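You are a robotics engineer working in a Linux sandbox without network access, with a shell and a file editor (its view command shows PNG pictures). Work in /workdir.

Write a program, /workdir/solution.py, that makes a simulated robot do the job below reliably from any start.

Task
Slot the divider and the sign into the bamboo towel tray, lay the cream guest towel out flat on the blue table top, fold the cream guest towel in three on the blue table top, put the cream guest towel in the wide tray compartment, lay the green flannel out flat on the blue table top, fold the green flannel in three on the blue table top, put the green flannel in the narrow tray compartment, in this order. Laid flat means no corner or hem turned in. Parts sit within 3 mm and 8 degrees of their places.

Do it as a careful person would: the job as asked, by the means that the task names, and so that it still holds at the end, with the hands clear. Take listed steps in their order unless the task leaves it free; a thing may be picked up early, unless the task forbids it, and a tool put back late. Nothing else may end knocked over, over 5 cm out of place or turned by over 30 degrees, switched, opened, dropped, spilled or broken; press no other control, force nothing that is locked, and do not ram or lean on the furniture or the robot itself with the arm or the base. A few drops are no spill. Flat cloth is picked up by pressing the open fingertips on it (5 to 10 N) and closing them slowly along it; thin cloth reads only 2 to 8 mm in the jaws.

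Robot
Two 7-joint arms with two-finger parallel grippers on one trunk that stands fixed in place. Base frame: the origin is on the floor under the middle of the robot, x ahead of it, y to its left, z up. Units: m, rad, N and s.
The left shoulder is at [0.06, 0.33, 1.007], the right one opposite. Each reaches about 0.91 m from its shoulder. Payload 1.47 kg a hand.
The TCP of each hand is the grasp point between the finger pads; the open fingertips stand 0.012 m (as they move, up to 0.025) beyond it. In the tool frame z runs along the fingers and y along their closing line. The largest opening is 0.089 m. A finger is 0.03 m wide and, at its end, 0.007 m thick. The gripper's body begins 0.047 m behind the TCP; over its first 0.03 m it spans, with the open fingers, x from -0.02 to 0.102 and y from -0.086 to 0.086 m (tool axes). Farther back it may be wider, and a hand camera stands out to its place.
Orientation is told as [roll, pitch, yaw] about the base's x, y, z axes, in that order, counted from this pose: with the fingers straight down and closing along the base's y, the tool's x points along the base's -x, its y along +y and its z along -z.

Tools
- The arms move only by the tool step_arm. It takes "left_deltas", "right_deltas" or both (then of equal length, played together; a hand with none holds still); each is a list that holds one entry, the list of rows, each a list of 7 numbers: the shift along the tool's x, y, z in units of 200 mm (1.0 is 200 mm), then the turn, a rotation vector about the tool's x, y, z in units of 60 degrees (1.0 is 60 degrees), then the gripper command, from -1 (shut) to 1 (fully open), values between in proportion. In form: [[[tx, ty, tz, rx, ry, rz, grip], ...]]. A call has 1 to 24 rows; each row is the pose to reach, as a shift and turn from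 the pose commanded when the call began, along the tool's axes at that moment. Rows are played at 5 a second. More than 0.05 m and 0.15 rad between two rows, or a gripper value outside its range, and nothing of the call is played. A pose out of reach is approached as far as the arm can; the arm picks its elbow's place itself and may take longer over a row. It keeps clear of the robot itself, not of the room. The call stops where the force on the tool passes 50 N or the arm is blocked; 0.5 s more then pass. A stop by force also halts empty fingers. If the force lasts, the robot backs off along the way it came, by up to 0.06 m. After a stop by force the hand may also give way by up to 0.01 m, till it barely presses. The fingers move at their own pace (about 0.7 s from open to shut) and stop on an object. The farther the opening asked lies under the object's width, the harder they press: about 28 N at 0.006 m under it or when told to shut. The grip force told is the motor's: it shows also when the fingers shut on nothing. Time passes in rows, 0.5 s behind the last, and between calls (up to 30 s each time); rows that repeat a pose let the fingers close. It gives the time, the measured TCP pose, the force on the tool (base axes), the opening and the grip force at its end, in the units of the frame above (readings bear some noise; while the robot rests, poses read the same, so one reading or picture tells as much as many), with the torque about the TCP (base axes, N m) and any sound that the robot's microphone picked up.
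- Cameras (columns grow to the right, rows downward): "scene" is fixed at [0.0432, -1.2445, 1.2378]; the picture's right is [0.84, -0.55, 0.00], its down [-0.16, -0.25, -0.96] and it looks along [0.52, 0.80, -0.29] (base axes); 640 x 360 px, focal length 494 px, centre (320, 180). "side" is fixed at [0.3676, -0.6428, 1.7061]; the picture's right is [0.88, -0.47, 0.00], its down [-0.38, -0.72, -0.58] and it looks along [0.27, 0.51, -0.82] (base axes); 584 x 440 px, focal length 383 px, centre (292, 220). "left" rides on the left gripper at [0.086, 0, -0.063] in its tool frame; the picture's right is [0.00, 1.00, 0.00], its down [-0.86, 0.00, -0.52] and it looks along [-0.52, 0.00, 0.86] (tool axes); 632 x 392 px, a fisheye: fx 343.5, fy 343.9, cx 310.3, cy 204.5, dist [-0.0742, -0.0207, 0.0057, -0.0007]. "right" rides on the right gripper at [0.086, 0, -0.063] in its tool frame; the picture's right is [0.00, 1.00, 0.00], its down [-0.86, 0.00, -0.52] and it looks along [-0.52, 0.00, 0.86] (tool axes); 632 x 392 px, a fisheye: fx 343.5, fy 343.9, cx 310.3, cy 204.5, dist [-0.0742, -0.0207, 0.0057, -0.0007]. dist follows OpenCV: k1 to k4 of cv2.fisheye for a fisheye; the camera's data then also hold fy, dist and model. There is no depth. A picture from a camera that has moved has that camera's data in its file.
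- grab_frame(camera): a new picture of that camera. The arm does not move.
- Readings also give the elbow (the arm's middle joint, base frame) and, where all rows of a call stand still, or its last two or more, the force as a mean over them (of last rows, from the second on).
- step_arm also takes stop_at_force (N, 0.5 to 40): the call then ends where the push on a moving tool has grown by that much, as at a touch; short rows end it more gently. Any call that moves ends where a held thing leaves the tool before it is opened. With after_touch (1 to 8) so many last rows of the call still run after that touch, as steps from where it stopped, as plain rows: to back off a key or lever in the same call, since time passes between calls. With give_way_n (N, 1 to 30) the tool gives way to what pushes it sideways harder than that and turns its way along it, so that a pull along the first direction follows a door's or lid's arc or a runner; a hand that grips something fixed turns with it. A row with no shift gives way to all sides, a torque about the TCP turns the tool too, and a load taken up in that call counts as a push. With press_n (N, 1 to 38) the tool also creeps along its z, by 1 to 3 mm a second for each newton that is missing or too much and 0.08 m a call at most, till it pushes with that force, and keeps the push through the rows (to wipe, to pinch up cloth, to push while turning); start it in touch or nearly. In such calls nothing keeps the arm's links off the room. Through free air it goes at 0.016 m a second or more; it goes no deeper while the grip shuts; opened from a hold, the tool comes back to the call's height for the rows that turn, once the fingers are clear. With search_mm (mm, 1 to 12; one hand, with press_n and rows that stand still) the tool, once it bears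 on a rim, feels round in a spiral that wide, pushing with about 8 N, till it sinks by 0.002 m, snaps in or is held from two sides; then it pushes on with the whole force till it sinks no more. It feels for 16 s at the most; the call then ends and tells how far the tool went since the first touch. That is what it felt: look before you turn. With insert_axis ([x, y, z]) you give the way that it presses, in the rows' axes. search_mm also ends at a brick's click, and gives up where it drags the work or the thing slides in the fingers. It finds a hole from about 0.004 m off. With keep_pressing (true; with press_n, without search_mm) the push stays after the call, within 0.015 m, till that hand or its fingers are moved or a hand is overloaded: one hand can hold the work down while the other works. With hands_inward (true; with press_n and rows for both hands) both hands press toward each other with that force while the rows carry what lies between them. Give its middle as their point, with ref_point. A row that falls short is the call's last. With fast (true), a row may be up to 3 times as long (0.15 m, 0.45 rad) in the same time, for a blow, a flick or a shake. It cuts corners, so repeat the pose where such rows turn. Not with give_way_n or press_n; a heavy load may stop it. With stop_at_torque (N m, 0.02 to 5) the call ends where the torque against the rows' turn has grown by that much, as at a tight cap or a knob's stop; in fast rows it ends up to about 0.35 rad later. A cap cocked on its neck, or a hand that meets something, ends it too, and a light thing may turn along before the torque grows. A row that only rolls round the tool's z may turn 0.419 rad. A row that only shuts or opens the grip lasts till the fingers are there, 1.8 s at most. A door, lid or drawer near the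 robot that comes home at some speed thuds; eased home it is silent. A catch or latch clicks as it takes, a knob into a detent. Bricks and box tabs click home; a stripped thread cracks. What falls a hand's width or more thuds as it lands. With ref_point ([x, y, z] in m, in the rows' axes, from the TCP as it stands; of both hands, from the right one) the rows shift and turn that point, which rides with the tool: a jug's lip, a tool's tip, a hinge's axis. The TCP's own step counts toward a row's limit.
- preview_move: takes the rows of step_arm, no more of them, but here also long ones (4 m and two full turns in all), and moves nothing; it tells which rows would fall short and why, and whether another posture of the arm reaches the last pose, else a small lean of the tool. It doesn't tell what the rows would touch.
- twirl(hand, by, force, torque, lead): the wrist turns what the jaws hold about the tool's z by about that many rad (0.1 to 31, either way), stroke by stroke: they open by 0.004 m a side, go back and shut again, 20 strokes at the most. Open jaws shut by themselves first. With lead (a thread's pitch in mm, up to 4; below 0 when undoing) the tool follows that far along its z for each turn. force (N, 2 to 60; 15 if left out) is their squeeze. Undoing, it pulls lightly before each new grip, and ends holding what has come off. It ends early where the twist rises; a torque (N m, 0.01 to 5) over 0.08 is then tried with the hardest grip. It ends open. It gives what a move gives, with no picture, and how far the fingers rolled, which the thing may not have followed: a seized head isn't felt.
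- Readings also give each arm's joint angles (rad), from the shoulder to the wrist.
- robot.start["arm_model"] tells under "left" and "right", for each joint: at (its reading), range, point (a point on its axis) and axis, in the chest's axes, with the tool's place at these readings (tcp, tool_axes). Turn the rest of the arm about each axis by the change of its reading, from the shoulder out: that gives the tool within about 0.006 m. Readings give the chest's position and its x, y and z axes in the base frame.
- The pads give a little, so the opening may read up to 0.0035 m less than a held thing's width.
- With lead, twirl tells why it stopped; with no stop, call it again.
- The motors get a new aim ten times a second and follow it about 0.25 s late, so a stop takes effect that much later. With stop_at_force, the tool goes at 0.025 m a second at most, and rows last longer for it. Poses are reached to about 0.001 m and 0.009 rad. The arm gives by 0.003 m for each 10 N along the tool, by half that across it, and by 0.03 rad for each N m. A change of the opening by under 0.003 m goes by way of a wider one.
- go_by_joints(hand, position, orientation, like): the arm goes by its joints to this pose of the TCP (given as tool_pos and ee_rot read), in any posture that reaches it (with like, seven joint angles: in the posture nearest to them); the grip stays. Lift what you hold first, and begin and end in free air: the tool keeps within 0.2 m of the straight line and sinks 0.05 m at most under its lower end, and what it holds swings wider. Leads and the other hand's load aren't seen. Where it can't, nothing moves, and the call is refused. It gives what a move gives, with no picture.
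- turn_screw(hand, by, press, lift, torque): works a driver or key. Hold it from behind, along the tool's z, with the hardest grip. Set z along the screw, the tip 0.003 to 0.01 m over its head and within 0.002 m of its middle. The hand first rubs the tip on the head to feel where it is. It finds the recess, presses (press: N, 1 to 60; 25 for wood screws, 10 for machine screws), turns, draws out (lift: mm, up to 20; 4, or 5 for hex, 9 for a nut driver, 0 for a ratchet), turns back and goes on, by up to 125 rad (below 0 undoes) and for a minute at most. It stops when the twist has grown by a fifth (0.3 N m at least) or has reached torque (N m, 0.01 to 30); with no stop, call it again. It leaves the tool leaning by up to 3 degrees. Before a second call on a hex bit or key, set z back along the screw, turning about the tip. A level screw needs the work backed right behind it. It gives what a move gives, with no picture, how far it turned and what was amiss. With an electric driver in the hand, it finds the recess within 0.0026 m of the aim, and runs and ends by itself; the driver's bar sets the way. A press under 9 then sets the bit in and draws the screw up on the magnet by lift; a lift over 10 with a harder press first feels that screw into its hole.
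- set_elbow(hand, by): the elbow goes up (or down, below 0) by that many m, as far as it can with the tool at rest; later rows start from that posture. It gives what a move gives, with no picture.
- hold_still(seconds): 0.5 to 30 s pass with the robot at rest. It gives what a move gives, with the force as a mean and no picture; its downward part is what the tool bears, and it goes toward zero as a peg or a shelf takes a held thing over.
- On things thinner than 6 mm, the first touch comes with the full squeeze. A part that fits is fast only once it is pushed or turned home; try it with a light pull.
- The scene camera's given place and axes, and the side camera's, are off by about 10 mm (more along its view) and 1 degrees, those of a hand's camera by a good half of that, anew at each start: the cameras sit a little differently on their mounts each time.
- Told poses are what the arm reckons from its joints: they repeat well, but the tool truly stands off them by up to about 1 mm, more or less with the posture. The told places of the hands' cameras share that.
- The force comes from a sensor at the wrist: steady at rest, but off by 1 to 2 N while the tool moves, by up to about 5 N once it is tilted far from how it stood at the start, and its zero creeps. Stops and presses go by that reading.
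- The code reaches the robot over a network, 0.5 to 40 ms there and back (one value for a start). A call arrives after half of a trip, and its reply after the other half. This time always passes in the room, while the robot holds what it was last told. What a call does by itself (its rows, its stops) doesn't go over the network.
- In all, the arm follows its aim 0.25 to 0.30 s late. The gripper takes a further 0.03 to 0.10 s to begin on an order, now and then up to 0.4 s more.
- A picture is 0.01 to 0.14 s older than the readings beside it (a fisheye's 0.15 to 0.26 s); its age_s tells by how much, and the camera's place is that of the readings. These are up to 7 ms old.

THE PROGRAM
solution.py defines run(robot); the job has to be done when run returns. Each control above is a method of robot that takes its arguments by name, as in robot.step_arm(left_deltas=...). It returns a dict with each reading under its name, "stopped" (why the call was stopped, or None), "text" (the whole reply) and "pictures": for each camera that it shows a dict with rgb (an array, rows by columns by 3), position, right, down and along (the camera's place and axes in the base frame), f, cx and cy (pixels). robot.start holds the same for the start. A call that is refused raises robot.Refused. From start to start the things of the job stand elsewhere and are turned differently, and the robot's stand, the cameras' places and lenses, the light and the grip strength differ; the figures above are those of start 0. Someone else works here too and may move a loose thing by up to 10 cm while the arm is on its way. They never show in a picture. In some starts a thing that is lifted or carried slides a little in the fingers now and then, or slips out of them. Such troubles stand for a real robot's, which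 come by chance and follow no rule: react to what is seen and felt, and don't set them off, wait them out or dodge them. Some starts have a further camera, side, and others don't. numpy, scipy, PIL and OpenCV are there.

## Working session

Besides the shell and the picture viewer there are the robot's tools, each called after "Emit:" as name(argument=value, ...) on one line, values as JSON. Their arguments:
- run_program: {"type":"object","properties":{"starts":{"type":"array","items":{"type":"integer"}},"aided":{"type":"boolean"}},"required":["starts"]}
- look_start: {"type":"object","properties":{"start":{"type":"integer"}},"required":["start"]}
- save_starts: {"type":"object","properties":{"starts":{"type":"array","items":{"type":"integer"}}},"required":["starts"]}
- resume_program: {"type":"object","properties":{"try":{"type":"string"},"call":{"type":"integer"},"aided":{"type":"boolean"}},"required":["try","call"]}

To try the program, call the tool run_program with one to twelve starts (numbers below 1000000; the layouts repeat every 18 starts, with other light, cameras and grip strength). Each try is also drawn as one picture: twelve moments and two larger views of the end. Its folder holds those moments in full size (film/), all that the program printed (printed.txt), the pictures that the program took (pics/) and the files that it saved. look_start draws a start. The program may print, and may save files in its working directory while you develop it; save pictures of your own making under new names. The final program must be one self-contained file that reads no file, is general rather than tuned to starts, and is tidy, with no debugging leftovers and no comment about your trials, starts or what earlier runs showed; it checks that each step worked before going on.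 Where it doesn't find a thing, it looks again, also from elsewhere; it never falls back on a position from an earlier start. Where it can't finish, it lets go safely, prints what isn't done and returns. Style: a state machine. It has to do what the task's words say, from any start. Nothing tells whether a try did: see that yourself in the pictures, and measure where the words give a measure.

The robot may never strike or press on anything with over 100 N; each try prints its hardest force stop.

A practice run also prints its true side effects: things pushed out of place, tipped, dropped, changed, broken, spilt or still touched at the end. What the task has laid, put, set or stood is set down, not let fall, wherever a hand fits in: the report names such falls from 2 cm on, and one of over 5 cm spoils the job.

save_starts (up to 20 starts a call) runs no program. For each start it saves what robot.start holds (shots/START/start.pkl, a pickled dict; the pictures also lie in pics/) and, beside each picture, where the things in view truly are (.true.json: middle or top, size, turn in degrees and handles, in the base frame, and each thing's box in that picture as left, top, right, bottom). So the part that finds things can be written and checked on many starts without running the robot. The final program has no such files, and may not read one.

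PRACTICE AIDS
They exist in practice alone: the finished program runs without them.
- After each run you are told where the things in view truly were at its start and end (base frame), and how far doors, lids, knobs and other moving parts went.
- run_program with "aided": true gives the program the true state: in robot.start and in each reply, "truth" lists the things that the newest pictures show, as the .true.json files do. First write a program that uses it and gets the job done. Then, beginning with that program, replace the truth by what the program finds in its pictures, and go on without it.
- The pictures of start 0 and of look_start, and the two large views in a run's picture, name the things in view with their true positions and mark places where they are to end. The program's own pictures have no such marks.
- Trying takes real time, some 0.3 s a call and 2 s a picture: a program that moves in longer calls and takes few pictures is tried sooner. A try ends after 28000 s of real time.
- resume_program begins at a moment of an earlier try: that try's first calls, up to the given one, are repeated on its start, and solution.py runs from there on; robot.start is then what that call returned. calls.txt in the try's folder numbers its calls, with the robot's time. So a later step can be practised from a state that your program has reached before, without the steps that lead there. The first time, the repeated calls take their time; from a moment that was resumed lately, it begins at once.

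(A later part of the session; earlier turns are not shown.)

View /workdir/pics/m_side0.png

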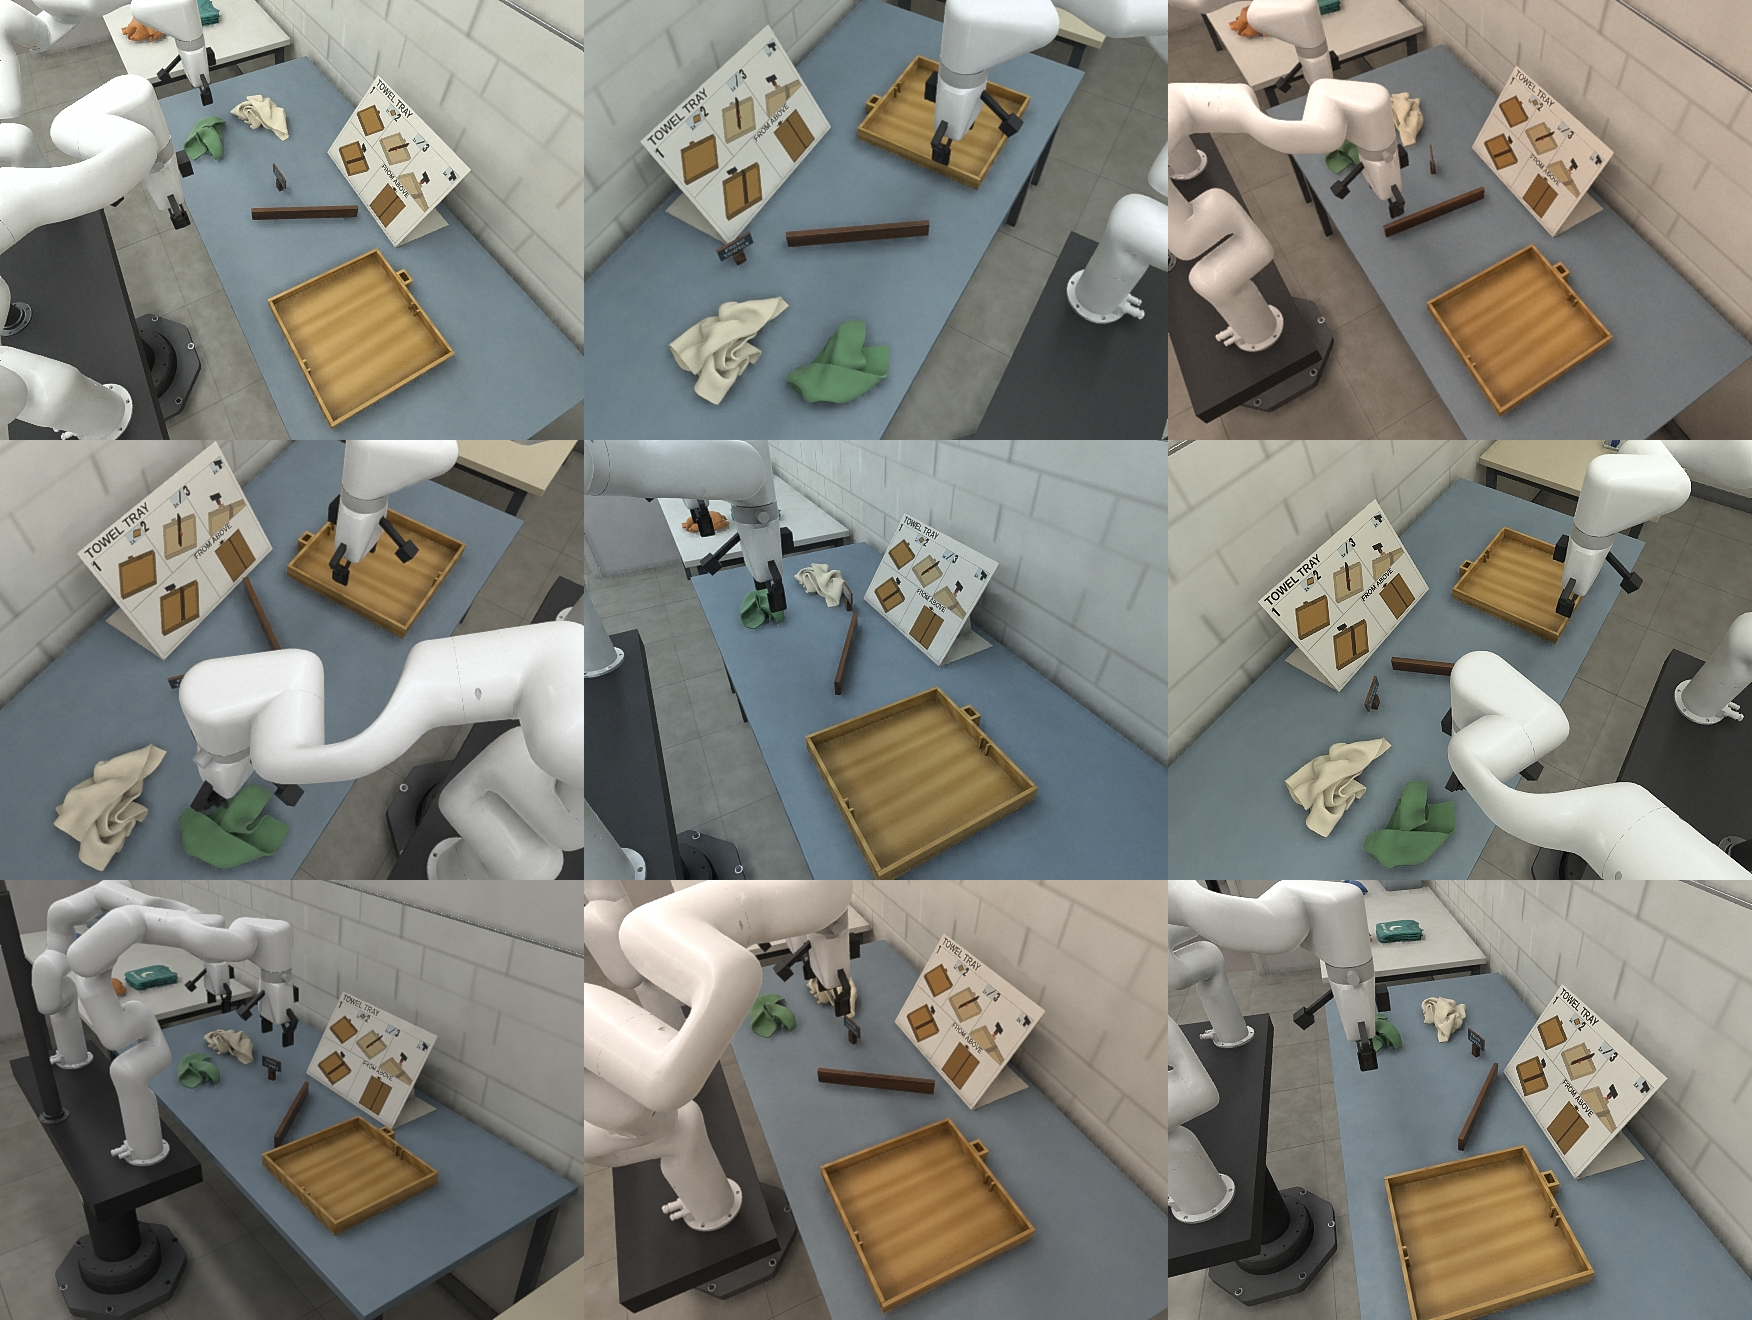

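```bash
mkdir -p /workdir/dev && cd /workdir && cat > dev/base.py <<'EOF'
import math

import cv2
import numpy as np
from scipy import ndimage, optimize
from scipy.spatial.transform import Rotation

HANDS = ("left", "right")
DOWN = np.diag([-1.0, 1.0, -1.0])
UP = np.array([0.0, 0.0, 1.0])
MAX_OPENING = 0.089


def vec(*values):
    return np.array(values, float)


def unit(v):
    v = np.asarray(v, float)
    return v / (np.linalg.norm(v) + 1e-12)


def wrap(angle, period=2 * math.pi):
    return (angle + period / 2) % period - period / 2


def turn(axis, angle):
    return Rotation.from_rotvec(unit(axis) * angle).as_matrix()


def attitude(yaw=0.0, pitch=0.0, roll=0.0):
    return Rotation.from_euler("xyz", [roll, pitch, yaw]).as_matrix() @ DOWN


class Picture:
    def __init__(self, data):
        self.rgb = np.asarray(data["rgb"])
        self.position = np.array(data["position"], float)
        self.axes = np.array([data["right"], data["down"], data["along"]], float).T
        self.focal = vec(data["f"], data.get("fy", data["f"]))
        self.centre = vec(data["cx"], data["cy"])
        self.dist = np.array(data["dist"], float) if data.get("model") == "fisheye" else None

    def _bend(self, theta):
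        t2 = theta * theta
        k = self.dist
        return theta * (1 + t2 * (k[0] + t2 * (k[1] + t2 * (k[2] + t2 * k[3]))))

    def project(self, points):
        q = (np.asarray(points, float) - self.position) @ self.axes
        if self.dist is None:
            return q[..., :2] / np.maximum(q[..., 2:], 1e-6) * self.focal + self.centre
        r = np.hypot(q[..., 0], q[..., 1]) + 1e-12
        theta = np.minimum(np.arctan2(r, q[..., 2]), 1.6)
        return q[..., :2] * (self._bend(theta) / r)[..., None] * self.focal + self.centre

    def rays(self, pixels):
        n = (np.asarray(pixels, float) - self.centre) / self.focal
        if self.dist is None:
            d = np.concatenate([n, np.ones_like(n[..., :1])], -1)
            d /= np.linalg.norm(d, axis=-1, keepdims=True)
        else:
            r = np.hypot(n[..., 0], n[..., 1]) + 1e-12
            grid = np.linspace(0, 1.6, 1601)
            theta = np.interp(r, self._bend(grid), grid)
            d = np.concatenate([n * (np.sin(theta) / r)[..., None], np.cos(theta)[..., None]], -1)
        return d @ self.axes.T

    def on_plane(self, pixels, z):
        d = self.rays(pixels)
        return self.position + d * ((z - self.position[2]) / np.minimum(d[..., 2], -1e-3))[..., None]


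class Body:
    def __init__(self, robot):
        self.robot = robot
        self.last = robot.start
        self.aim = {h: self.measured(h) for h in HANDS}
        self.grip = {h: (MAX_OPENING if self.last[h + "_opening"] > 0.08 else
                         0.0 if self.last[h + "_grasp_force"] > 5 else self.last[h + "_opening"]) for h in HANDS}

    def measured(self, hand):
        roll, pitch, yaw = self.last[hand + "_ee_rot"]
        return np.array(self.last[hand + "_tool_pos"], float), attitude(yaw, pitch, roll)

    def pos(self, hand):
        return np.array(self.last[hand + "_tool_pos"], float)

    def opening(self, hand):
        return self.last[hand + "_opening"]

    def force(self, hand):
        return np.array(self.last[hand + "_wrist_force"], float)

    def play(self, paths, **options):
        """paths: hand -> list of (position, rotation, opening)."""
        count = len(next(iter(paths.values())))
        for first in range(0, count, 24):
            args = {}
            for hand, path in paths.items():
                p0, r0 = self.aim[hand]
                rows = []
                for p, r, opening in path[first:first + 24]:
                    shift = r0.T @ (p - p0) / 0.2
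                    spin = Rotation.from_matrix(r0.T @ r).as_rotvec() / (math.pi / 3)
                    grip = min(1.0, max(-1.0, 2 * opening / MAX_OPENING - 1))
                    rows.append([float(v) for v in (*shift, *spin, grip)])
                args[hand + "_deltas"] = [rows]
            self.last = self.robot.step_arm(**args, **options)
            for hand, path in paths.items():
                p, r, opening = path[first:first + 24][-1]
                self.grip[hand] = opening
                self.aim[hand] = (p, r)
                if self.last["stopped"] or "press_n" in options or "give_way_n" in options or np.linalg.norm(self.pos(hand) - p) > 0.006:
                    self.aim[hand] = self.measured(hand)
            if self.last["stopped"]:
                break
        return self.last

    def move(self, goals, step=0.045, spin=0.14, hold=0, **options):
        """goals: hand -> list of waypoints (position, rotation, opening); None keeps a value."""
        paths = {h: [] for h in goals}
        now = {h: (*self.aim[h], self.grip[h]) for h in goals}
        for i in range(len(next(iter(goals.values())))):
            legs, n = {}, 1
            for h in goals:
                p, r, g = (new if new is not None else old for new, old in zip(goals[h][i], now[h]))
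                p = np.asarray(p, float)
                w = Rotation.from_matrix(r @ now[h][1].T).as_rotvec()
                n = max(n, math.ceil(np.linalg.norm(p - now[h][0]) / step), math.ceil(np.linalg.norm(w) / spin))
                legs[h] = (p, r, g, w)
            for h, (p, r, g, w) in legs.items():
                for k in range(1, n + 1):
                    s = k / n
                    paths[h].append((now[h][0] + s * (p - now[h][0]), Rotation.from_rotvec(s * w).as_matrix() @ now[h][1], g))
                now[h] = (p, r, g)
        for h in goals:
            paths[h] += [paths[h][-1]] * hold
        return self.play(paths, **options)

    def go(self, hand, p=None, r=None, g=None, **options):
        return self.move({hand: [(p, r, g)]}, **options)

    def look(self, camera):
        reply = self.robot.grab_frame(camera=camera)
        self.seen = reply
        return Picture(reply["pictures"][camera])


def truth(reply, name):
    for t in reply.get("truth", []):
        if name in t["name"]:
            return t
EOF
cat > dev/e1.py <<'EOF'

def run(robot):
    import time
    b = Body(robot)
    s = robot.start
    print(type(s["truth"]), s["truth"])
    tab = np.array(truth(s, "table")["top"])
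    def show(r):
        print(r["text"]); print([k for k in r], list(r["pictures"]))
    t=time.time()
    r = b.go("right", tab + vec(0.0, 0, 0.27), attitude(0, -0.45))
    print("real", time.time()-t); t=time.time()
    show(r)
    b.look("right"); show(b.seen)
    print("real", time.time()-t); t=time.time()
    for dy in (-0.1, 0.1):
        b.go("right", tab + vec(0.13, dy, 0.24), attitude(0, -0.75)); b.look("right")
    tray = tab + vec(-0.105, -0.375, 0)
    b.go("right", tab + vec(0.0, 0, 0.27), attitude(0, 0))
    b.go("right", tray + vec(0.12, 0, 0.27), attitude(0, 0.3)); b.look("right")
    b.go("right", tray + vec(0.2, -0.03, 0.1), attitude(0, 0.0)); b.look("right")
    b.go("right", tray + vec(-0.1, -0.03, 0.1), attitude(0, 0.0)); b.look("right")
    sg = np.array(truth(s, "sign")["centre"])
    b.go("left", sg + vec(0.0, 0, 0.12), attitude(0, 0)); b.look("left")
    b.go("left", sg + vec(-0.04, 0, 0.04), attitude(0, -0.6)); b.look("left")
    b.go("left", sg + vec(0.0, 0, 0.12), attitude(0, 0))
    b.go("left", sg + vec(0.0, 0.03, 0.07), attitude(-1.57, -0.3)); b.look("left")
    for n in ("cream", "green"):
        c = np.array(truth(s, n)["centre"])
        b.go("left", c + vec(0.04, 0, 0.15), attitude(0, 0)); b.look("left")
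    show(robot.preview_move(left_deltas=[[[-3,0,0,0,0,0,1]]]))
    show(robot.hold_still(seconds=1))
EOF
cat dev/base.py dev/e1.py > solution.py
```

```text
(no output)
```

Emit:
run_program(starts=[7], aided=true)

```text
start 7: the program ran to its end; ended at 29 s after 26 calls; force stops 0; side effects: none; picture: runs/002_start7/film.png
truly, at the start (base frame, m): dark divider middle [0.531, -0.156, 0.762], turned 56.0 degrees; towel sign middle [0.55, 0.047, 0.78], turned -78.0 degrees; cream guest towel middle [0.591, 0.301, 0.764], its own corners [[0.583, 0.375, 0.743], [0.522, 0.29, 0.743], [0.571, 0.156, 0.743], [0.57, 0.379, 0.794]], 23% lying open; blue table top top [0.57, -0.15, 0.74], turned -90.0 degrees; wide tray compartment top [0.465, -0.458, 0.746], turned -90.0 degrees; green flannel middle [0.364, 0.265, 0.761], its own corners [[0.408, 0.265, 0.744], [0.39, 0.174, 0.743], [0.323, 0.17, 0.747], [0.426, 0.34, 0.751]], 29% lying open; narrow tray compartment top [0.465, -0.619, 0.746], turned -90.0 degrees
truly, at the end (base frame, m): dark divider middle [0.531, -0.156, 0.762], turned 56.0 degrees; towel sign middle [0.55, 0.047, 0.78], turned -78.0 degrees; cream guest towel middle [0.591, 0.301, 0.764], its own corners [[0.583, 0.375, 0.743], [0.522, 0.29, 0.743], [0.571, 0.156, 0.743], [0.57, 0.379, 0.794]], 23% lying open; blue table top top [0.57, -0.15, 0.74], turned -90.0 degrees; wide tray compartment top [0.465, -0.458, 0.746], turned -90.0 degrees; green flannel middle [0.364, 0.265, 0.761], its own corners [[0.408, 0.265, 0.744], [0.39, 0.174, 0.743], [0.323, 0.17, 0.747], [0.426, 0.34, 0.751]], 29% lying open; narrow tray compartment top [0.465, -0.619, 0.746], turned -90.0 degrees; bamboo towel tray middle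 [0.479, -0.525, 0.76], turned -90.0 degrees
, 0.049, 2.096, 0.003, 1.143, -2.639]
left_elbow: [0.0799, 0.317, 1.3039]
right_tool_pos: [0.5699, -0.15, 1.0104]
right_ee_rot: [-0.002, -0.448, 0.004]
right_wrist_force: [-0.2, 0.3, -0.5]
right_ft_torque: [-0.05, -0.07, -0.01]
right_opening: 0.0888
right_grasp_force: 0.1
right_joint angles: [1.477, -0.122, -1.059, 2.126, -0.435, 0.7, -2.466]
right_elbow: [0.105, -0.345, 1.3009]
right joints allow a turn about the tool's z of: [5.585, -1.047]
chest position: [-0.0002, 0.0001, 1.0071]
chest axes: [[1.0, 0.0, 0.0001], [0.0, 1.0, 0.0], [-0.0001, 0.0, 1.0]]
['stopped', 'text', 'time', 'left_tool_pos', 'left_ee_rot', 'left_wrist_force', 'left_ft_torque', 'left_opening', 'left_grasp_force', 'left_joint angles', 'left_elbow', 'right_tool_pos', 'right_ee_rot', 'right_wrist_force', 'right_ft_torque', 'right_opening', 'right_grasp_force', 'right_joint angles', 'right_elbow', "right joints allow a turn about the tool's z of", 'chest position', 'chest axes', 'truth', 'pictures'] []
taken
['stopped', 'text', 'taken', 'truth', 'pictures'] ['right']
real 0.8533689975738525
left hand would fall short: row 1 (row 1: the arm is stretched; short by 0.241 m and 0.0 rad; no clear posture reaches the last pose from here)
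['stopped', 'text', 'left hand would fall short', 'truth', 'pictures'] []
time: 29.2
left_tool_pos: [0.4039, 0.2652, 0.911]
left_ee_rot: [0.0, -0.003, 0.005]
left_wrist_force: [-0.1, -0.1, 0.0]
left_mean force: [-0.15, 0.03, 0.01]
left_ft_torque: [0.02, -0.02, 0.01]
left_opening: 0.0888
left_grasp_force: 0.0
left_joint angles: [-1.346, 1.494, 2.016, 2.426, -1.18, 1.796, -1.993]
left_elbow: [0.171, 0.603, 1.052]
right_tool_pos: [0.3657, -0.5545, 0.8397]
right_ee_rot: [0.002, -0.002, 0.0]
right_wrist_force: [-0.2, 0.0, 0.0]
right_mean force: [-0.06, -0.04, -0.06]
right_ft_torque: [-0.01, -0.01, 0.01]
right_opening: 0.0888
right_grasp_force: 0.0
right_joint angles: [-2.225, 1.089, 1.714, 2.442, -1.145, 1.292, -2.95]
right_elbow: [-0.0548, -0.5649, 1.149]
chest position: [-0.0001, 0.0001, 1.0071]
chest axes: [[1.0, 0.0, 0.0], [0.0, 1.0, 0.0], [0.0, 0.0, 1.0]]
['stopped', 'text', 'time', 'left_tool_pos', 'left_ee_rot', 'left_wrist_force', 'left_mean force', 'left_ft_torque', 'left_opening', 'left_grasp_force', 'left_joint angles', 'left_elbow', 'right_tool_pos', 'right_ee_rot', 'right_wrist_force', 'right_mean force', 'right_ft_torque', 'right_opening', 'right_grasp_force', 'right_joint angles', 'right_elbow', 'chest position', 'chest axes', 'truth', 'pictures'] []
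```

```bash
cd /workdir; ls
```

```text
dev
pics
runs
shots
solution.py
start0
```

```bash
cd /workdir; ls runs runs/002_start7 runs/002_start7/pics; head -c 600 runs/002_start7/calls.txt
cat > dev/mont.py <<'EOF'
import sys,cv2,numpy as np
def mont(ims,out,cols=3,w=None,labels=None):
    ims=[cv2.imread(i) if isinstance(i,str) else i for i in ims]
    if w: ims=[cv2.resize(i,(w,int(i.shape[0]*w/i.shape[1])),interpolation=cv2.INTER_AREA if w<i.shape[1] else cv2.INTER_CUBIC) for i in ims]
    H=max(i.shape[0] for i in ims);W=max(i.shape[1] for i in ims)
    rows=(len(ims)+cols-1)//cols
    o=np.zeros((rows*H,cols*W,3),np.uint8)
    for k,i in enumerate(ims):
        if i.ndim==2: i=np.dstack([i]*3)
        y,x=k//cols*H,k%cols*W
        o[y:y+i.shape[0],x:x+i.shape[1]]=i
        if labels: cv2.putText(o,labels[k],(x+3,y+14),0,0.5,(0,255,255),1,cv2.LINE_AA)
    cv2.imwrite(out,o)
if __name__=='__main__':
    fs=sys.argv[3:]
    mont(fs,'/workdir/pics/m.png',int(sys.argv[1]),int(sys.argv[2]) or None,[f.split('/')[-1][:-4] for f in fs])
EOF
python3 dev/mont.py 3 0 runs/002_start7/pics/0*[1-9]_*.png runs/002_start7/pics/0[1-9]0_*.png
```

```text
runs:
002_start7

runs/002_start7:
calls.txt
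film
film.png
pics
printed.txt
solution.py

runs/002_start7/pics:
000_left.json
000_left.png
000_right.json
000_right.png
000_scene.json
000_scene.png
000_side.json
000_side.png
002_right.json
002_right.png
004_right.json
004_right.png
006_right.json
006_right.png
010_right.json
010_right.png
013_right.json
013_right.png
015_right.json
015_right.png
017_left.json
017_left.png
020_left.json
020_left.png
023_left.json
023_left.png
026_left.json
026_left.png
028_left.json
028_left.png
1 1.6 s step_arm
2 1.6 s grab_frame
3 3.1 s step_arm
4 3.1 s grab_frame
5 4.8 s step_arm
6 4.8 s grab_frame
7 6.6 s step_arm
8 9.8 s step_arm
9 9.8 s grab_frame
10 12.2 s step_arm
11 12.2 s grab_frame
12 14.3 s step_arm
13 14.3 s grab_frame
14 16.4 s step_arm
15 16.4 s grab_frame
16 18.0 s step_arm
17 18.0 s grab_frame
18 19.6 s step_arm
19 22.8 s step_arm
20 22.8 s grab_frame
21 25.1 s step_arm
22 25.1 s grab_frame
23 27.7 s step_arm
24 27.7 s grab_frame
25 27.7 s preview_move
26 29.2 s hold_still
```

View /workdir/pics/m.png

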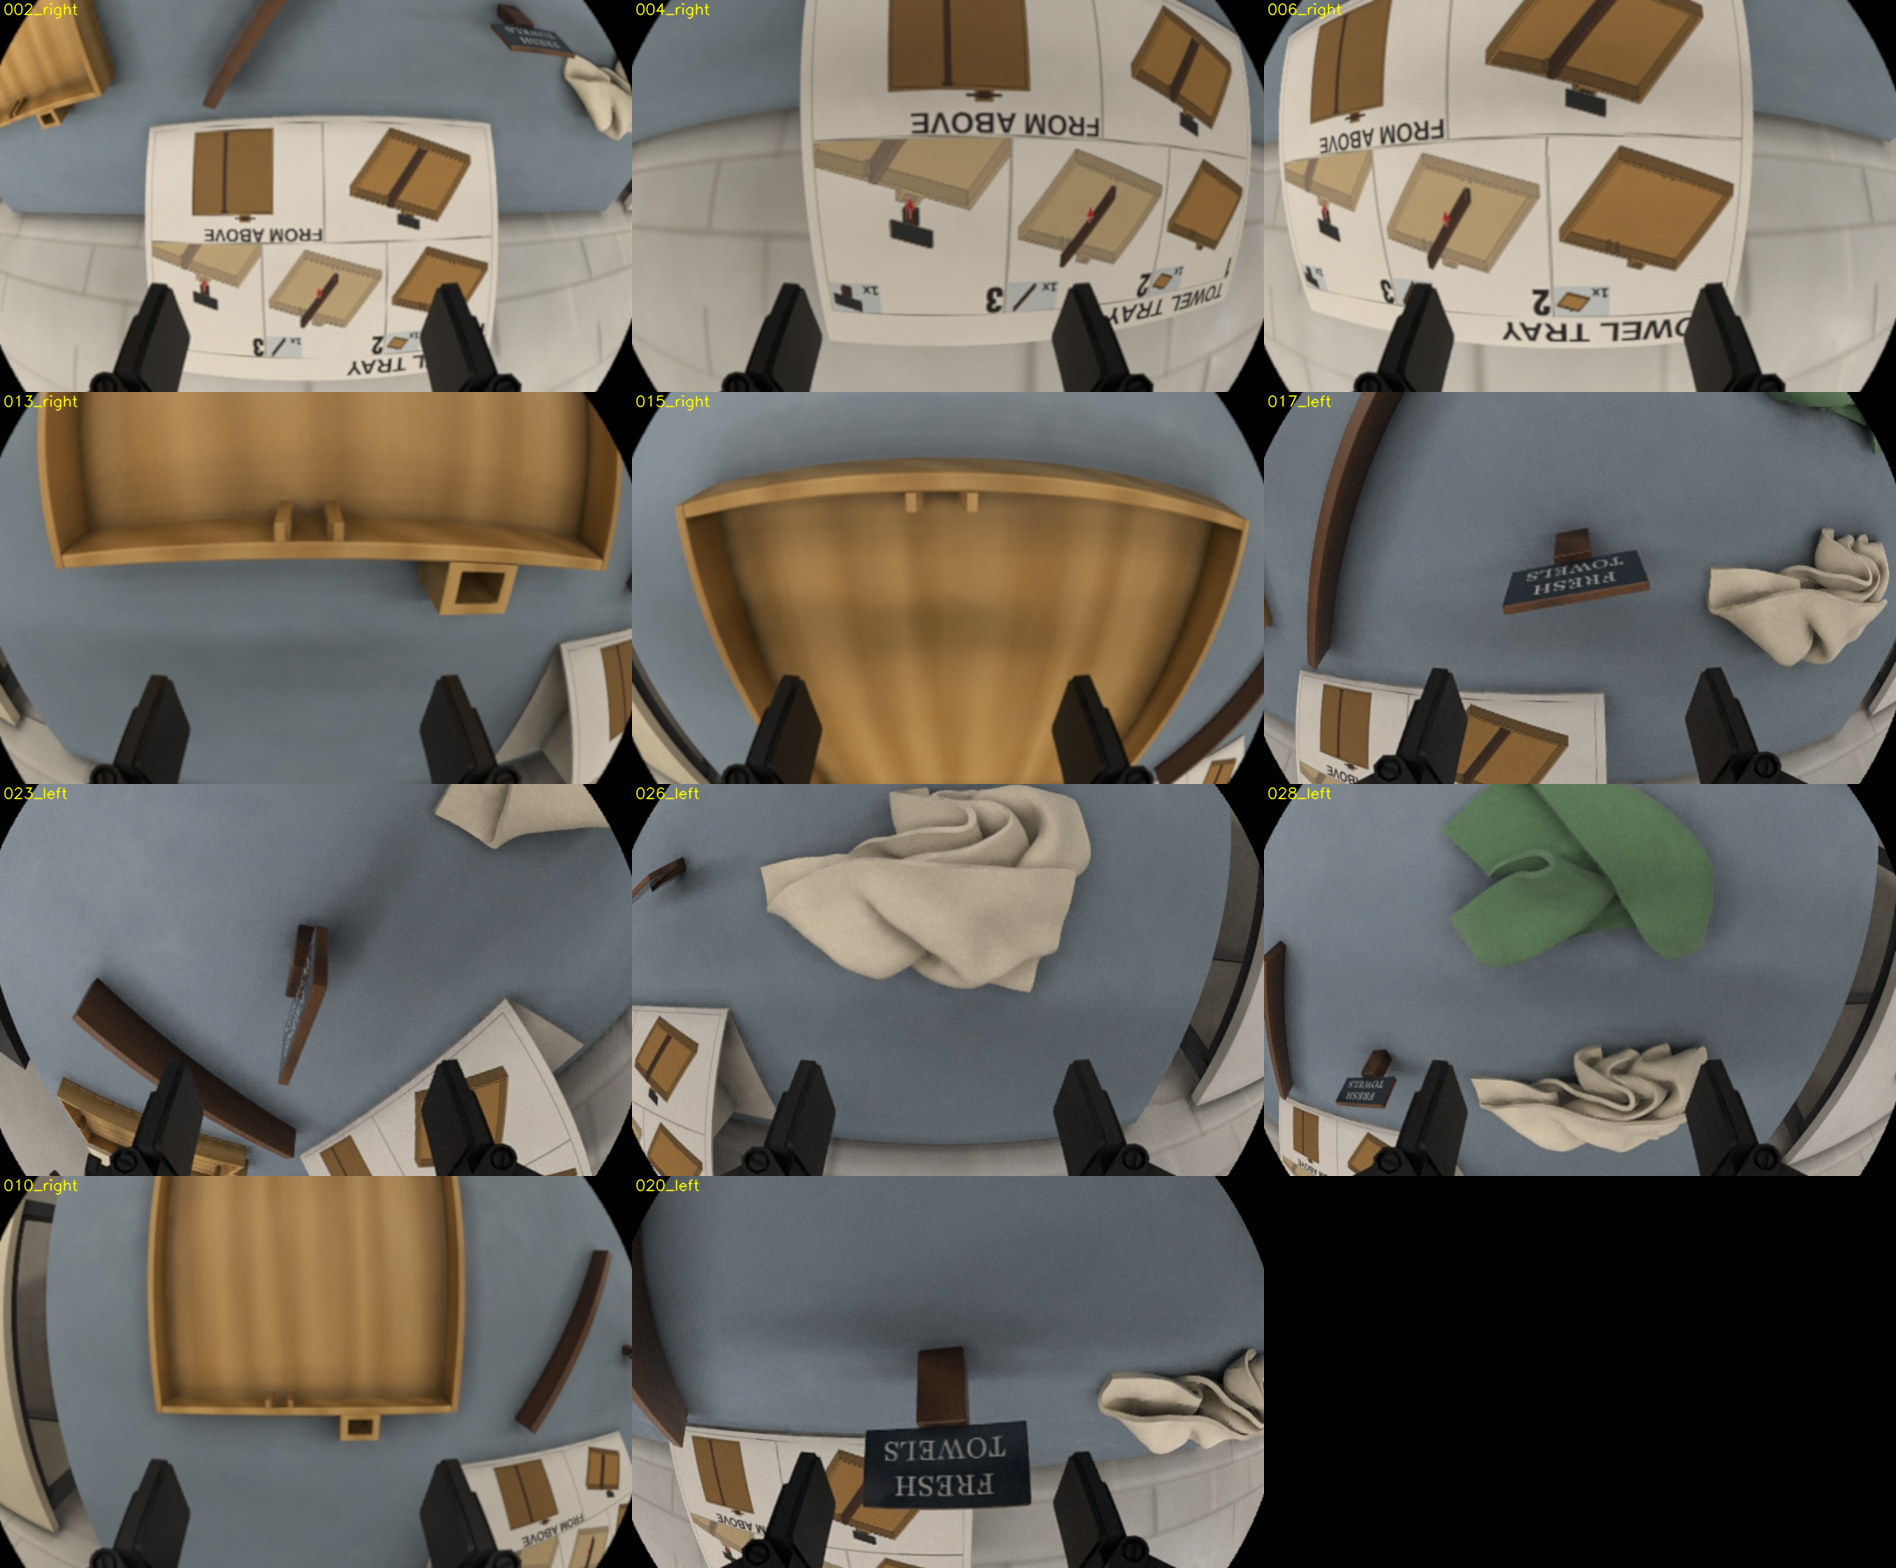

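```bash
cd /workdir; cat >> dev/base.py <<'EOF'


import time as _time
_T0 = _time.time()
def log(*a):
    with open("log.txt", "a") as f:
        print("[%5.0f]" % (_time.time() - _T0), *[np.round(x, 4).tolist() if isinstance(x, (np.ndarray, float)) else x for x in a], file=f)


def st(b, tag, hands=HANDS):
    log(tag, "t=%.1f" % b.last["time"], b.last["stopped"], *[(h[0], b.last[h + "_tool_pos"], b.last[h + "_wrist_force"], b.opening(h), b.last[h + "_grasp_force"]) for h in hands],
        {k: v for k, v in b.last.items() if not k.startswith(("left_", "right_", "chest")) and "joints allow" not in k and k not in ("stopped", "text", "time", "truth", "pictures")})
EOF
cat > dev/e2.py <<'EOF'

def pinch(b, h, xy, yaw, width=0.04):
    b.go(h, vec(*xy, 0.84), attitude(yaw), width)
    b.look(h)
    b.go(h, vec(*xy, 0.78)); st(b, "above", [h])
    b.go(h, vec(*xy, 0.74), stop_at_force=4, step=0.004); st(b, "touch", [h])
    p, r = b.aim[h]
    b.play({h: [(p, r, width)] * 3 + [(p, r, w) for w in np.linspace(width, 0, 8)] + [(p, r, 0)]}, press_n=7); st(b, "pinch", [h])
    b.look(h)

def run(robot):
    b = Body(robot)
    s = robot.start
    tab = np.array(truth(s, "table")["top"])
    c = truth(s, "cream")
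    k = np.array(c["own_corners"][2]); m = np.array(c["centre"])
    d = unit((m - k)[:2])
    pinch(b, "left", k[:2] + 0.03 * d, math.atan2(d[1], d[0]) - math.pi / 2)
    b.go("right", vec(0.42, -0.12, 1.0), attitude(1.57, -0.9))
    for z in (0.9, 1.1, 1.32):
        b.go("left", vec(0.55 if z < 1.2 else 0.45, 0.3, z), attitude(0, 0 if z < 1.2 else -0.3)); st(b, "lift", ["left"])
        b.look("right"); log(truth(b.seen, "cream"))
    b.look("left")
    for yaw in (-0.8, -1.6, -2.4):
        b.go("left", vec(0.42, 0.3, 1.3), attitude(yaw, 0)); st(b, "turn", ["left"])
        b.look("right"); log(truth(b.seen, "cream"))
    b.look("scene")
    b.go("left", None, attitude(0,0))
    b.go("left", vec(0.55, 0.5, 1.2))
    b.go("left", vec(0.62, 0.15, 0.79)); st(b, "lay", ["left"])
    b.go("left", g=0.05); 
    b.go("left", vec(0.7, 0.35, 1.05), attitude(0, 0.4)); b.look("left"); log(truth(b.seen, "cream"))
EOF
cat dev/base.py dev/e2.py > solution.py
```

```text
(no output)
```

Emit:
run_program(starts=[7], aided=true)

```text
start 7: the program ran to its end; ended at 34 s after 27 calls; force stops 0; side effects: none; picture: runs/003_start7/film.png
truly, at the start (base frame, m): dark divider middle [0.531, -0.156, 0.762], turned 56.0 degrees; towel sign middle [0.55, 0.047, 0.78], turned -78.0 degrees; cream guest towel middle [0.591, 0.301, 0.764], its own corners [[0.583, 0.375, 0.743], [0.522, 0.29, 0.743], [0.571, 0.156, 0.743], [0.57, 0.379, 0.794]], 23% lying open; blue table top top [0.57, -0.15, 0.74], turned -90.0 degrees; wide tray compartment top [0.465, -0.458, 0.746], turned -90.0 degrees; green flannel middle [0.364, 0.265, 0.761], its own corners [[0.408, 0.265, 0.744], [0.39, 0.174, 0.743], [0.323, 0.17, 0.747], [0.426, 0.34, 0.751]], 29%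 lying open; narrow tray compartment top [0.465, -0.619, 0.746], turned -90.0 degrees
truly, at the end (base frame, m): dark divider middle [0.531, -0.156, 0.762], turned 56.0 degrees; towel sign middle [0.55, 0.047, 0.78], turned -78.0 degrees; cream guest towel middle [0.45, 0.297, 0.77], its own corners [[0.48, 0.35, 0.743], [0.491, 0.274, 0.742], [0.475, 0.351, 0.785], [0.466, 0.238, 0.75]], 16% lying open; blue table top top [0.57, -0.15, 0.74], turned -90.0 degrees; wide tray compartment top [0.465, -0.458, 0.746], turned -90.0 degrees; green flannel middle [0.364, 0.265, 0.76], its own corners [[0.408, 0.264, 0.743], [0.39, 0.174, 0.743], [0.323, 0.169, 0.747], [0.426, 0.339, 0.743]], 28% lying open; narrow tray compartment top [0.465, -0.619, 0.746], turned -90.0 degrees; towel tray leaflet middle [0.81, -0.131, 0.873], turned -89.0 degrees
```

```bash
cd /workdir; cat > dev/last.sh <<'EOF'
#!/bin/bash
# usage: last.sh cols width  -> log + montage of the newest run
R=$(ls -d /workdir/runs/* | tail -1); echo $R
cat $R/log.txt | cut -c1-${3:-330}
python3 /workdir/dev/mont.py ${1:-4} ${2:-420} $(ls $R/pics/*.png | grep -v /000_)
EOF
chmod +x dev/last.sh; dev/last.sh
```

```text
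/workdir/runs/003_start7
[    5] above t=2.6 None ('l', [0.5757, 0.1863, 0.7804], [0.1, 0.1, 0.8], 0.0396, 0.0) {}
[    8] touch t=3.9 stopped in row 4 (left hand): the force on the tool changed by as much as was asked; the commanded pose now lies on the row's line, as far along as the tool got ('l', [0.5758, 0.1857, 0.7746], [0.0, -0.6, 2.6], 0.0396, 0.3) {'stopped in row 4 (left hand)': "the force on the tool changed by as much as was aske
[   19] pinch t=8.3 None ('l', [0.5772, 0.1863, 0.7727], [-0.2, 0.8, 6.3], 0.0023, 28.1) {}
[   36] lift t=13.2 None ('l', [0.5485, 0.2996, 0.896], [0.2, 0.1, 0.5], 0.0023, 28.3) {}
[   38] {'name': 'cream guest towel', 'centre': [0.585, 0.301, 0.772], 'corners': [[0.685, 0.363, 0.751], [0.526, 0.391, 0.749], [0.524, 0.263, 0.748], [0.59, 0.19, 0.753]], 'top_z': 0.88, 'own_corners': [[0.581, 0.373, 0.743], [0.522, 0.291, 0.743], [0.522, 0.297, 0.851], [0.572, 0.377, 0.792]], 'lies_open': 0.21}
[   46] lift t=14.8 None ('l', [0.5509, 0.3003, 1.0956], [0.1, 0.1, -0.5], 0.002, 27.9) {}
[   47] {'name': 'cream guest towel', 'centre': [0.562, 0.318, 0.855], 'corners': [[0.577, 0.219, 0.893], [0.579, 0.393, 0.79], [0.507, 0.392, 0.743], [0.538, 0.246, 1.06]], 'top_z': 1.075, 'own_corners': [[0.581, 0.374, 0.745], [0.522, 0.29, 0.743], [0.538, 0.246, 1.06], [0.577, 0.219, 0.893]], 'lies_open': 0.12}
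[   55] lift t=17.3 None ('l', [0.4535, 0.3013, 1.3168], [-0.6, -0.6, -0.5], 0.0017, 27.7) {}
[   56] {'name': 'cream guest towel', 'centre': [0.468, 0.304, 1.058], 'corners': [[0.535, 0.269, 1.117], [0.448, 0.39, 0.895], [0.418, 0.368, 0.959], [0.451, 0.243, 0.882]], 'top_z': 1.301, 'own_corners': [[0.461, 0.372, 0.825], [0.521, 0.29, 0.878], [0.528, 0.257, 1.293], [0.535, 0.269, 1.117]], 'lies_open': 0.09}
[   62] turn t=19.4 stopped in row 7 (left hand): the held thing left the tool; the commanded pose is now the measured one ('l', [0.4266, 0.3002, 1.2989], [0.6, -0.5, -1.1], 0.0, 22.7) {'stopped in row 7 (left hand)': 'the held thing left the tool; the commanded pose is now the measured one'}
[   63] {'name': 'cream guest towel', 'centre': [0.45, 0.297, 0.77], 'corners': [[0.537, 0.309, 0.752], [0.451, 0.383, 0.756], [0.378, 0.302, 0.786], [0.435, 0.206, 0.779]], 'top_z': 0.824, 'own_corners': [[0.48, 0.35, 0.743], [0.491, 0.274, 0.742], [0.482, 0.357, 0.8], [0.466, 0.238, 0.75]], 'lies_open': 0.16}
[   65] turn t=20.4 None ('l', [0.424, 0.3015, 1.2997], [0.1, 0.2, 0.1], 0.0, 22.1) {'left hand out of reach, approached as far as the arm can': 'row 2 (row 2: joint 7 at its end (1 is at the shoulder); short by 0.001 m and 0.122 rad)'}
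[   66] {'name': 'cream guest towel', 'centre': [0.45, 0.297, 0.77], 'corners': [[0.537, 0.305, 0.748], [0.451, 0.383, 0.756], [0.378, 0.302, 0.786], [0.435, 0.206, 0.78]], 'top_z': 0.822, 'own_corners': [[0.48, 0.35, 0.743], [0.491, 0.274, 0.742], [0.475, 0.351, 0.785], [0.466, 0.238, 0.75]], 'lies_open': 0.16}
[   67] turn t=21.2 None ('l', [0.4237, 0.3017, 1.2998], [0.2, 0.1, 0.2], 0.0, 23.0) {'left hand out of reach, approached as far as the arm can': 'row 1 (row 1: joint 7 at its end (1 is at the shoulder); short by 0.0 m and 0.14 rad)'}
[   68] {'name': 'cream guest towel', 'centre': [0.45, 0.297, 0.77], 'corners': [[0.537, 0.305, 0.748], [0.451, 0.383, 0.756], [0.378, 0.302, 0.786], [0.435, 0.206, 0.78]], 'top_z': 0.822, 'own_corners': [[0.48, 0.35, 0.743], [0.491, 0.274, 0.742], [0.475, 0.351, 0.785], [0.466, 0.238, 0.75]], 'lies_open': 0.16}
[   75] lay t=30.7 None ('l', [0.6173, 0.1484, 0.7891], [-0.1, 0.5, 0.2], 0.0, 22.3) {}
[   79] {'name': 'cream guest towel', 'centre': [0.45, 0.297, 0.77], 'corners': [[0.537, 0.305, 0.748], [0.451, 0.383, 0.756], [0.378, 0.302, 0.786], [0.435, 0.206, 0.78]], 'top_z': 0.822, 'own_corners': [[0.48, 0.35, 0.743], [0.491, 0.274, 0.742], [0.475, 0.351, 0.785], [0.466, 0.238, 0.75]], 'lies_open': 0.16}
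```

View /workdir/pics/m.png

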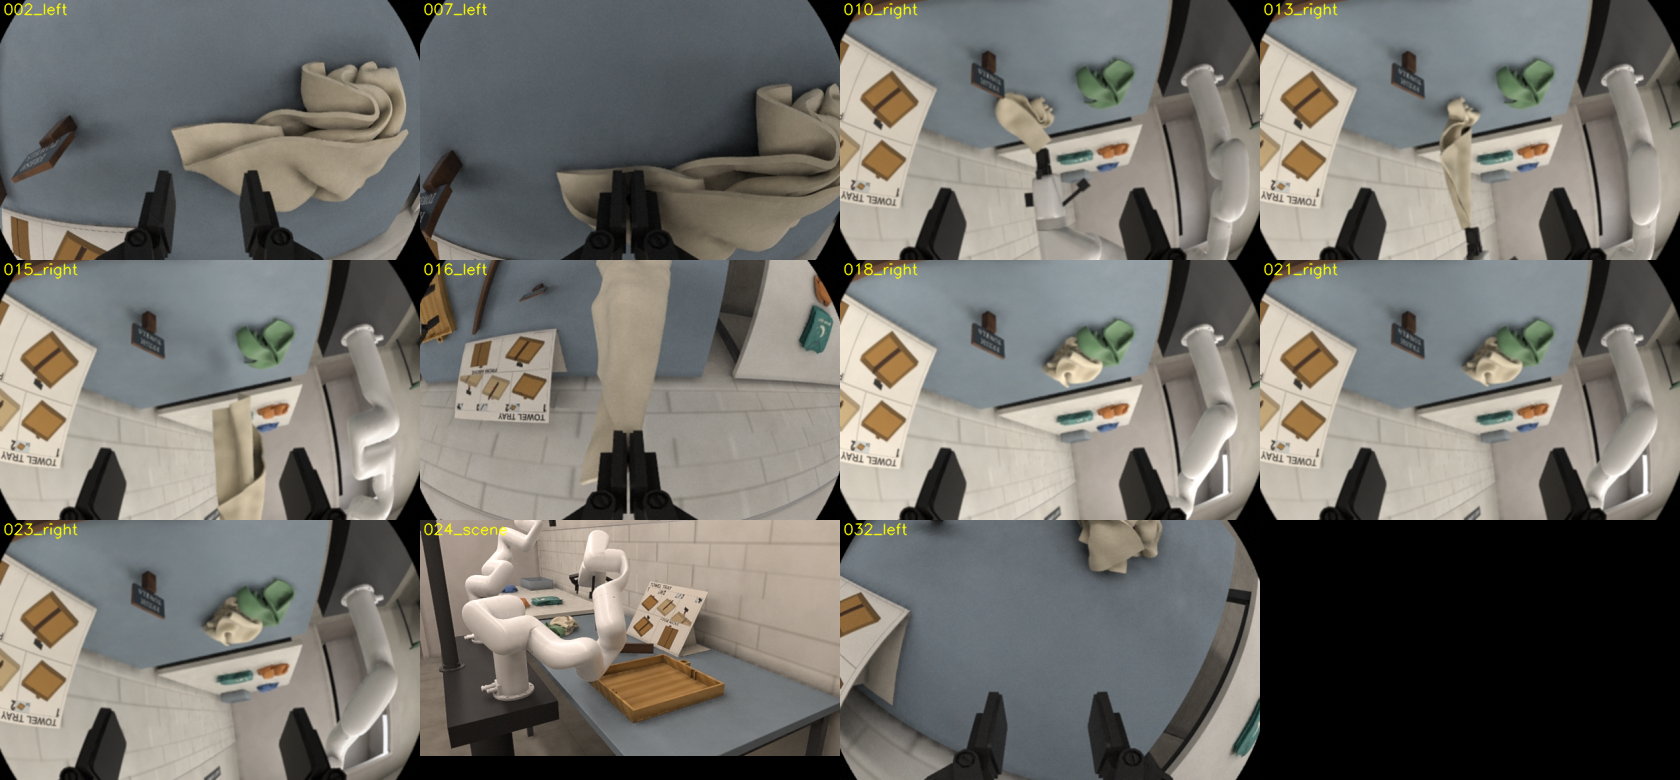

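```bash
cd /workdir; which gcc g++ cc clang tcc rustc go as ld; python3 -c "import numba" ; cat > dev/util.py <<'EOF'
import sys,json,glob,os,cv2,numpy as np
sys.path.insert(0,'/workdir/dev')
from mont import mont
def load(f):
    d=json.load(open(f[:-4]+'.json')); d['rgb']=cv2.imread(f)[...,::-1].copy(); return d
EOF
cat > /tmp/a.py <<'EOF'
import sys; sys.path.insert(0,'/workdir/dev')
from util import *
from base import *
def ortho(p,c,z,half,res):
    g=np.arange(-half,half,res)
    X,Y=np.meshgrid(c[0]-g,c[1]-g,indexing='ij')
    uv=p.project(np.dstack([X,Y,0*X+z])).astype(np.float32)
    im=cv2.remap(p.rgb,uv[...,0],uv[...,1],cv2.INTER_CUBIC)[...,::-1].copy()
    n=len(g)
    for k in range(0,n,int(round(0.01/res))):
        for j in range(0,n,int(round(0.01/res))): cv2.circle(im,(k,j),1,(0,255,0),-1)
    cv2.circle(im,(n//2,n//2),3,(0,0,255),1)
    return im
R='runs/002_start7/pics/'
P=lambda n:Picture(load(R+n+'.png'))
ims=[ortho(P('013_right'),(0.645,-0.465),0.78,0.04,0.0002),ortho(P('013_right'),(0.625,-0.551),0.78,0.04,0.0002),ortho(P('015_right'),(0.305,-0.551),0.78,0.04,0.0002),ortho(P('010_right'),(0.645,-0.465),0.78,0.04,0.0002)]
p=P('020_left'); a=np.radians(-78); g=np.arange(-0.05,0.05,0.00025)
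V,U=np.meshgrid(-g,g,indexing='ij')
for p,off in((p,-0.004),):
    W=vec(0.55,0.047,0.78)+U[...,None]*vec(np.cos(a),np.sin(a),0)+V[...,None]*UP+off*vec(-np.sin(a),np.cos(a),0)
    uv=p.project(W).astype(np.float32); im=cv2.remap(p.rgb,uv[...,0],uv[...,1],cv2.INTER_CUBIC)[...,::-1].copy()
    for k in range(0,400,40):
        for j in range(0,400,40): cv2.circle(im,(k,j),1,(0,255,0),-1)
    ims.append(im)
ims.append(ortho(P('023_left'),(0.55,0.047),0.82,0.05,0.00025))
mont(ims,'pics/m.png',3)
EOF
python3 /tmp/a.py
```

```text
which: no gcc in (/usr/local/sbin:/usr/local/bin:/usr/sbin:/usr/bin:/sbin:/bin)
which: no g++ in (/usr/local/sbin:/usr/local/bin:/usr/sbin:/usr/bin:/sbin:/bin)
which: no cc in (/usr/local/sbin:/usr/local/bin:/usr/sbin:/usr/bin:/sbin:/bin)
which: no clang in (/usr/local/sbin:/usr/local/bin:/usr/sbin:/usr/bin:/sbin:/bin)
which: no tcc in (/usr/local/sbin:/usr/local/bin:/usr/sbin:/usr/bin:/sbin:/bin)
which: no rustc in (/usr/local/sbin:/usr/local/bin:/usr/sbin:/usr/bin:/sbin:/bin)
which: no go in (/usr/local/sbin:/usr/local/bin:/usr/sbin:/usr/bin:/sbin:/bin)
which: no as in (/usr/local/sbin:/usr/local/bin:/usr/sbin:/usr/bin:/sbin:/bin)
which: no ld in (/usr/local/sbin:/usr/local/bin:/usr/sbin:/usr/bin:/sbin:/bin)
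Traceback (most recent call last):
  File "<string>", line 1, in <module>
    import numba
ModuleNotFoundError: No module named 'numba'
```

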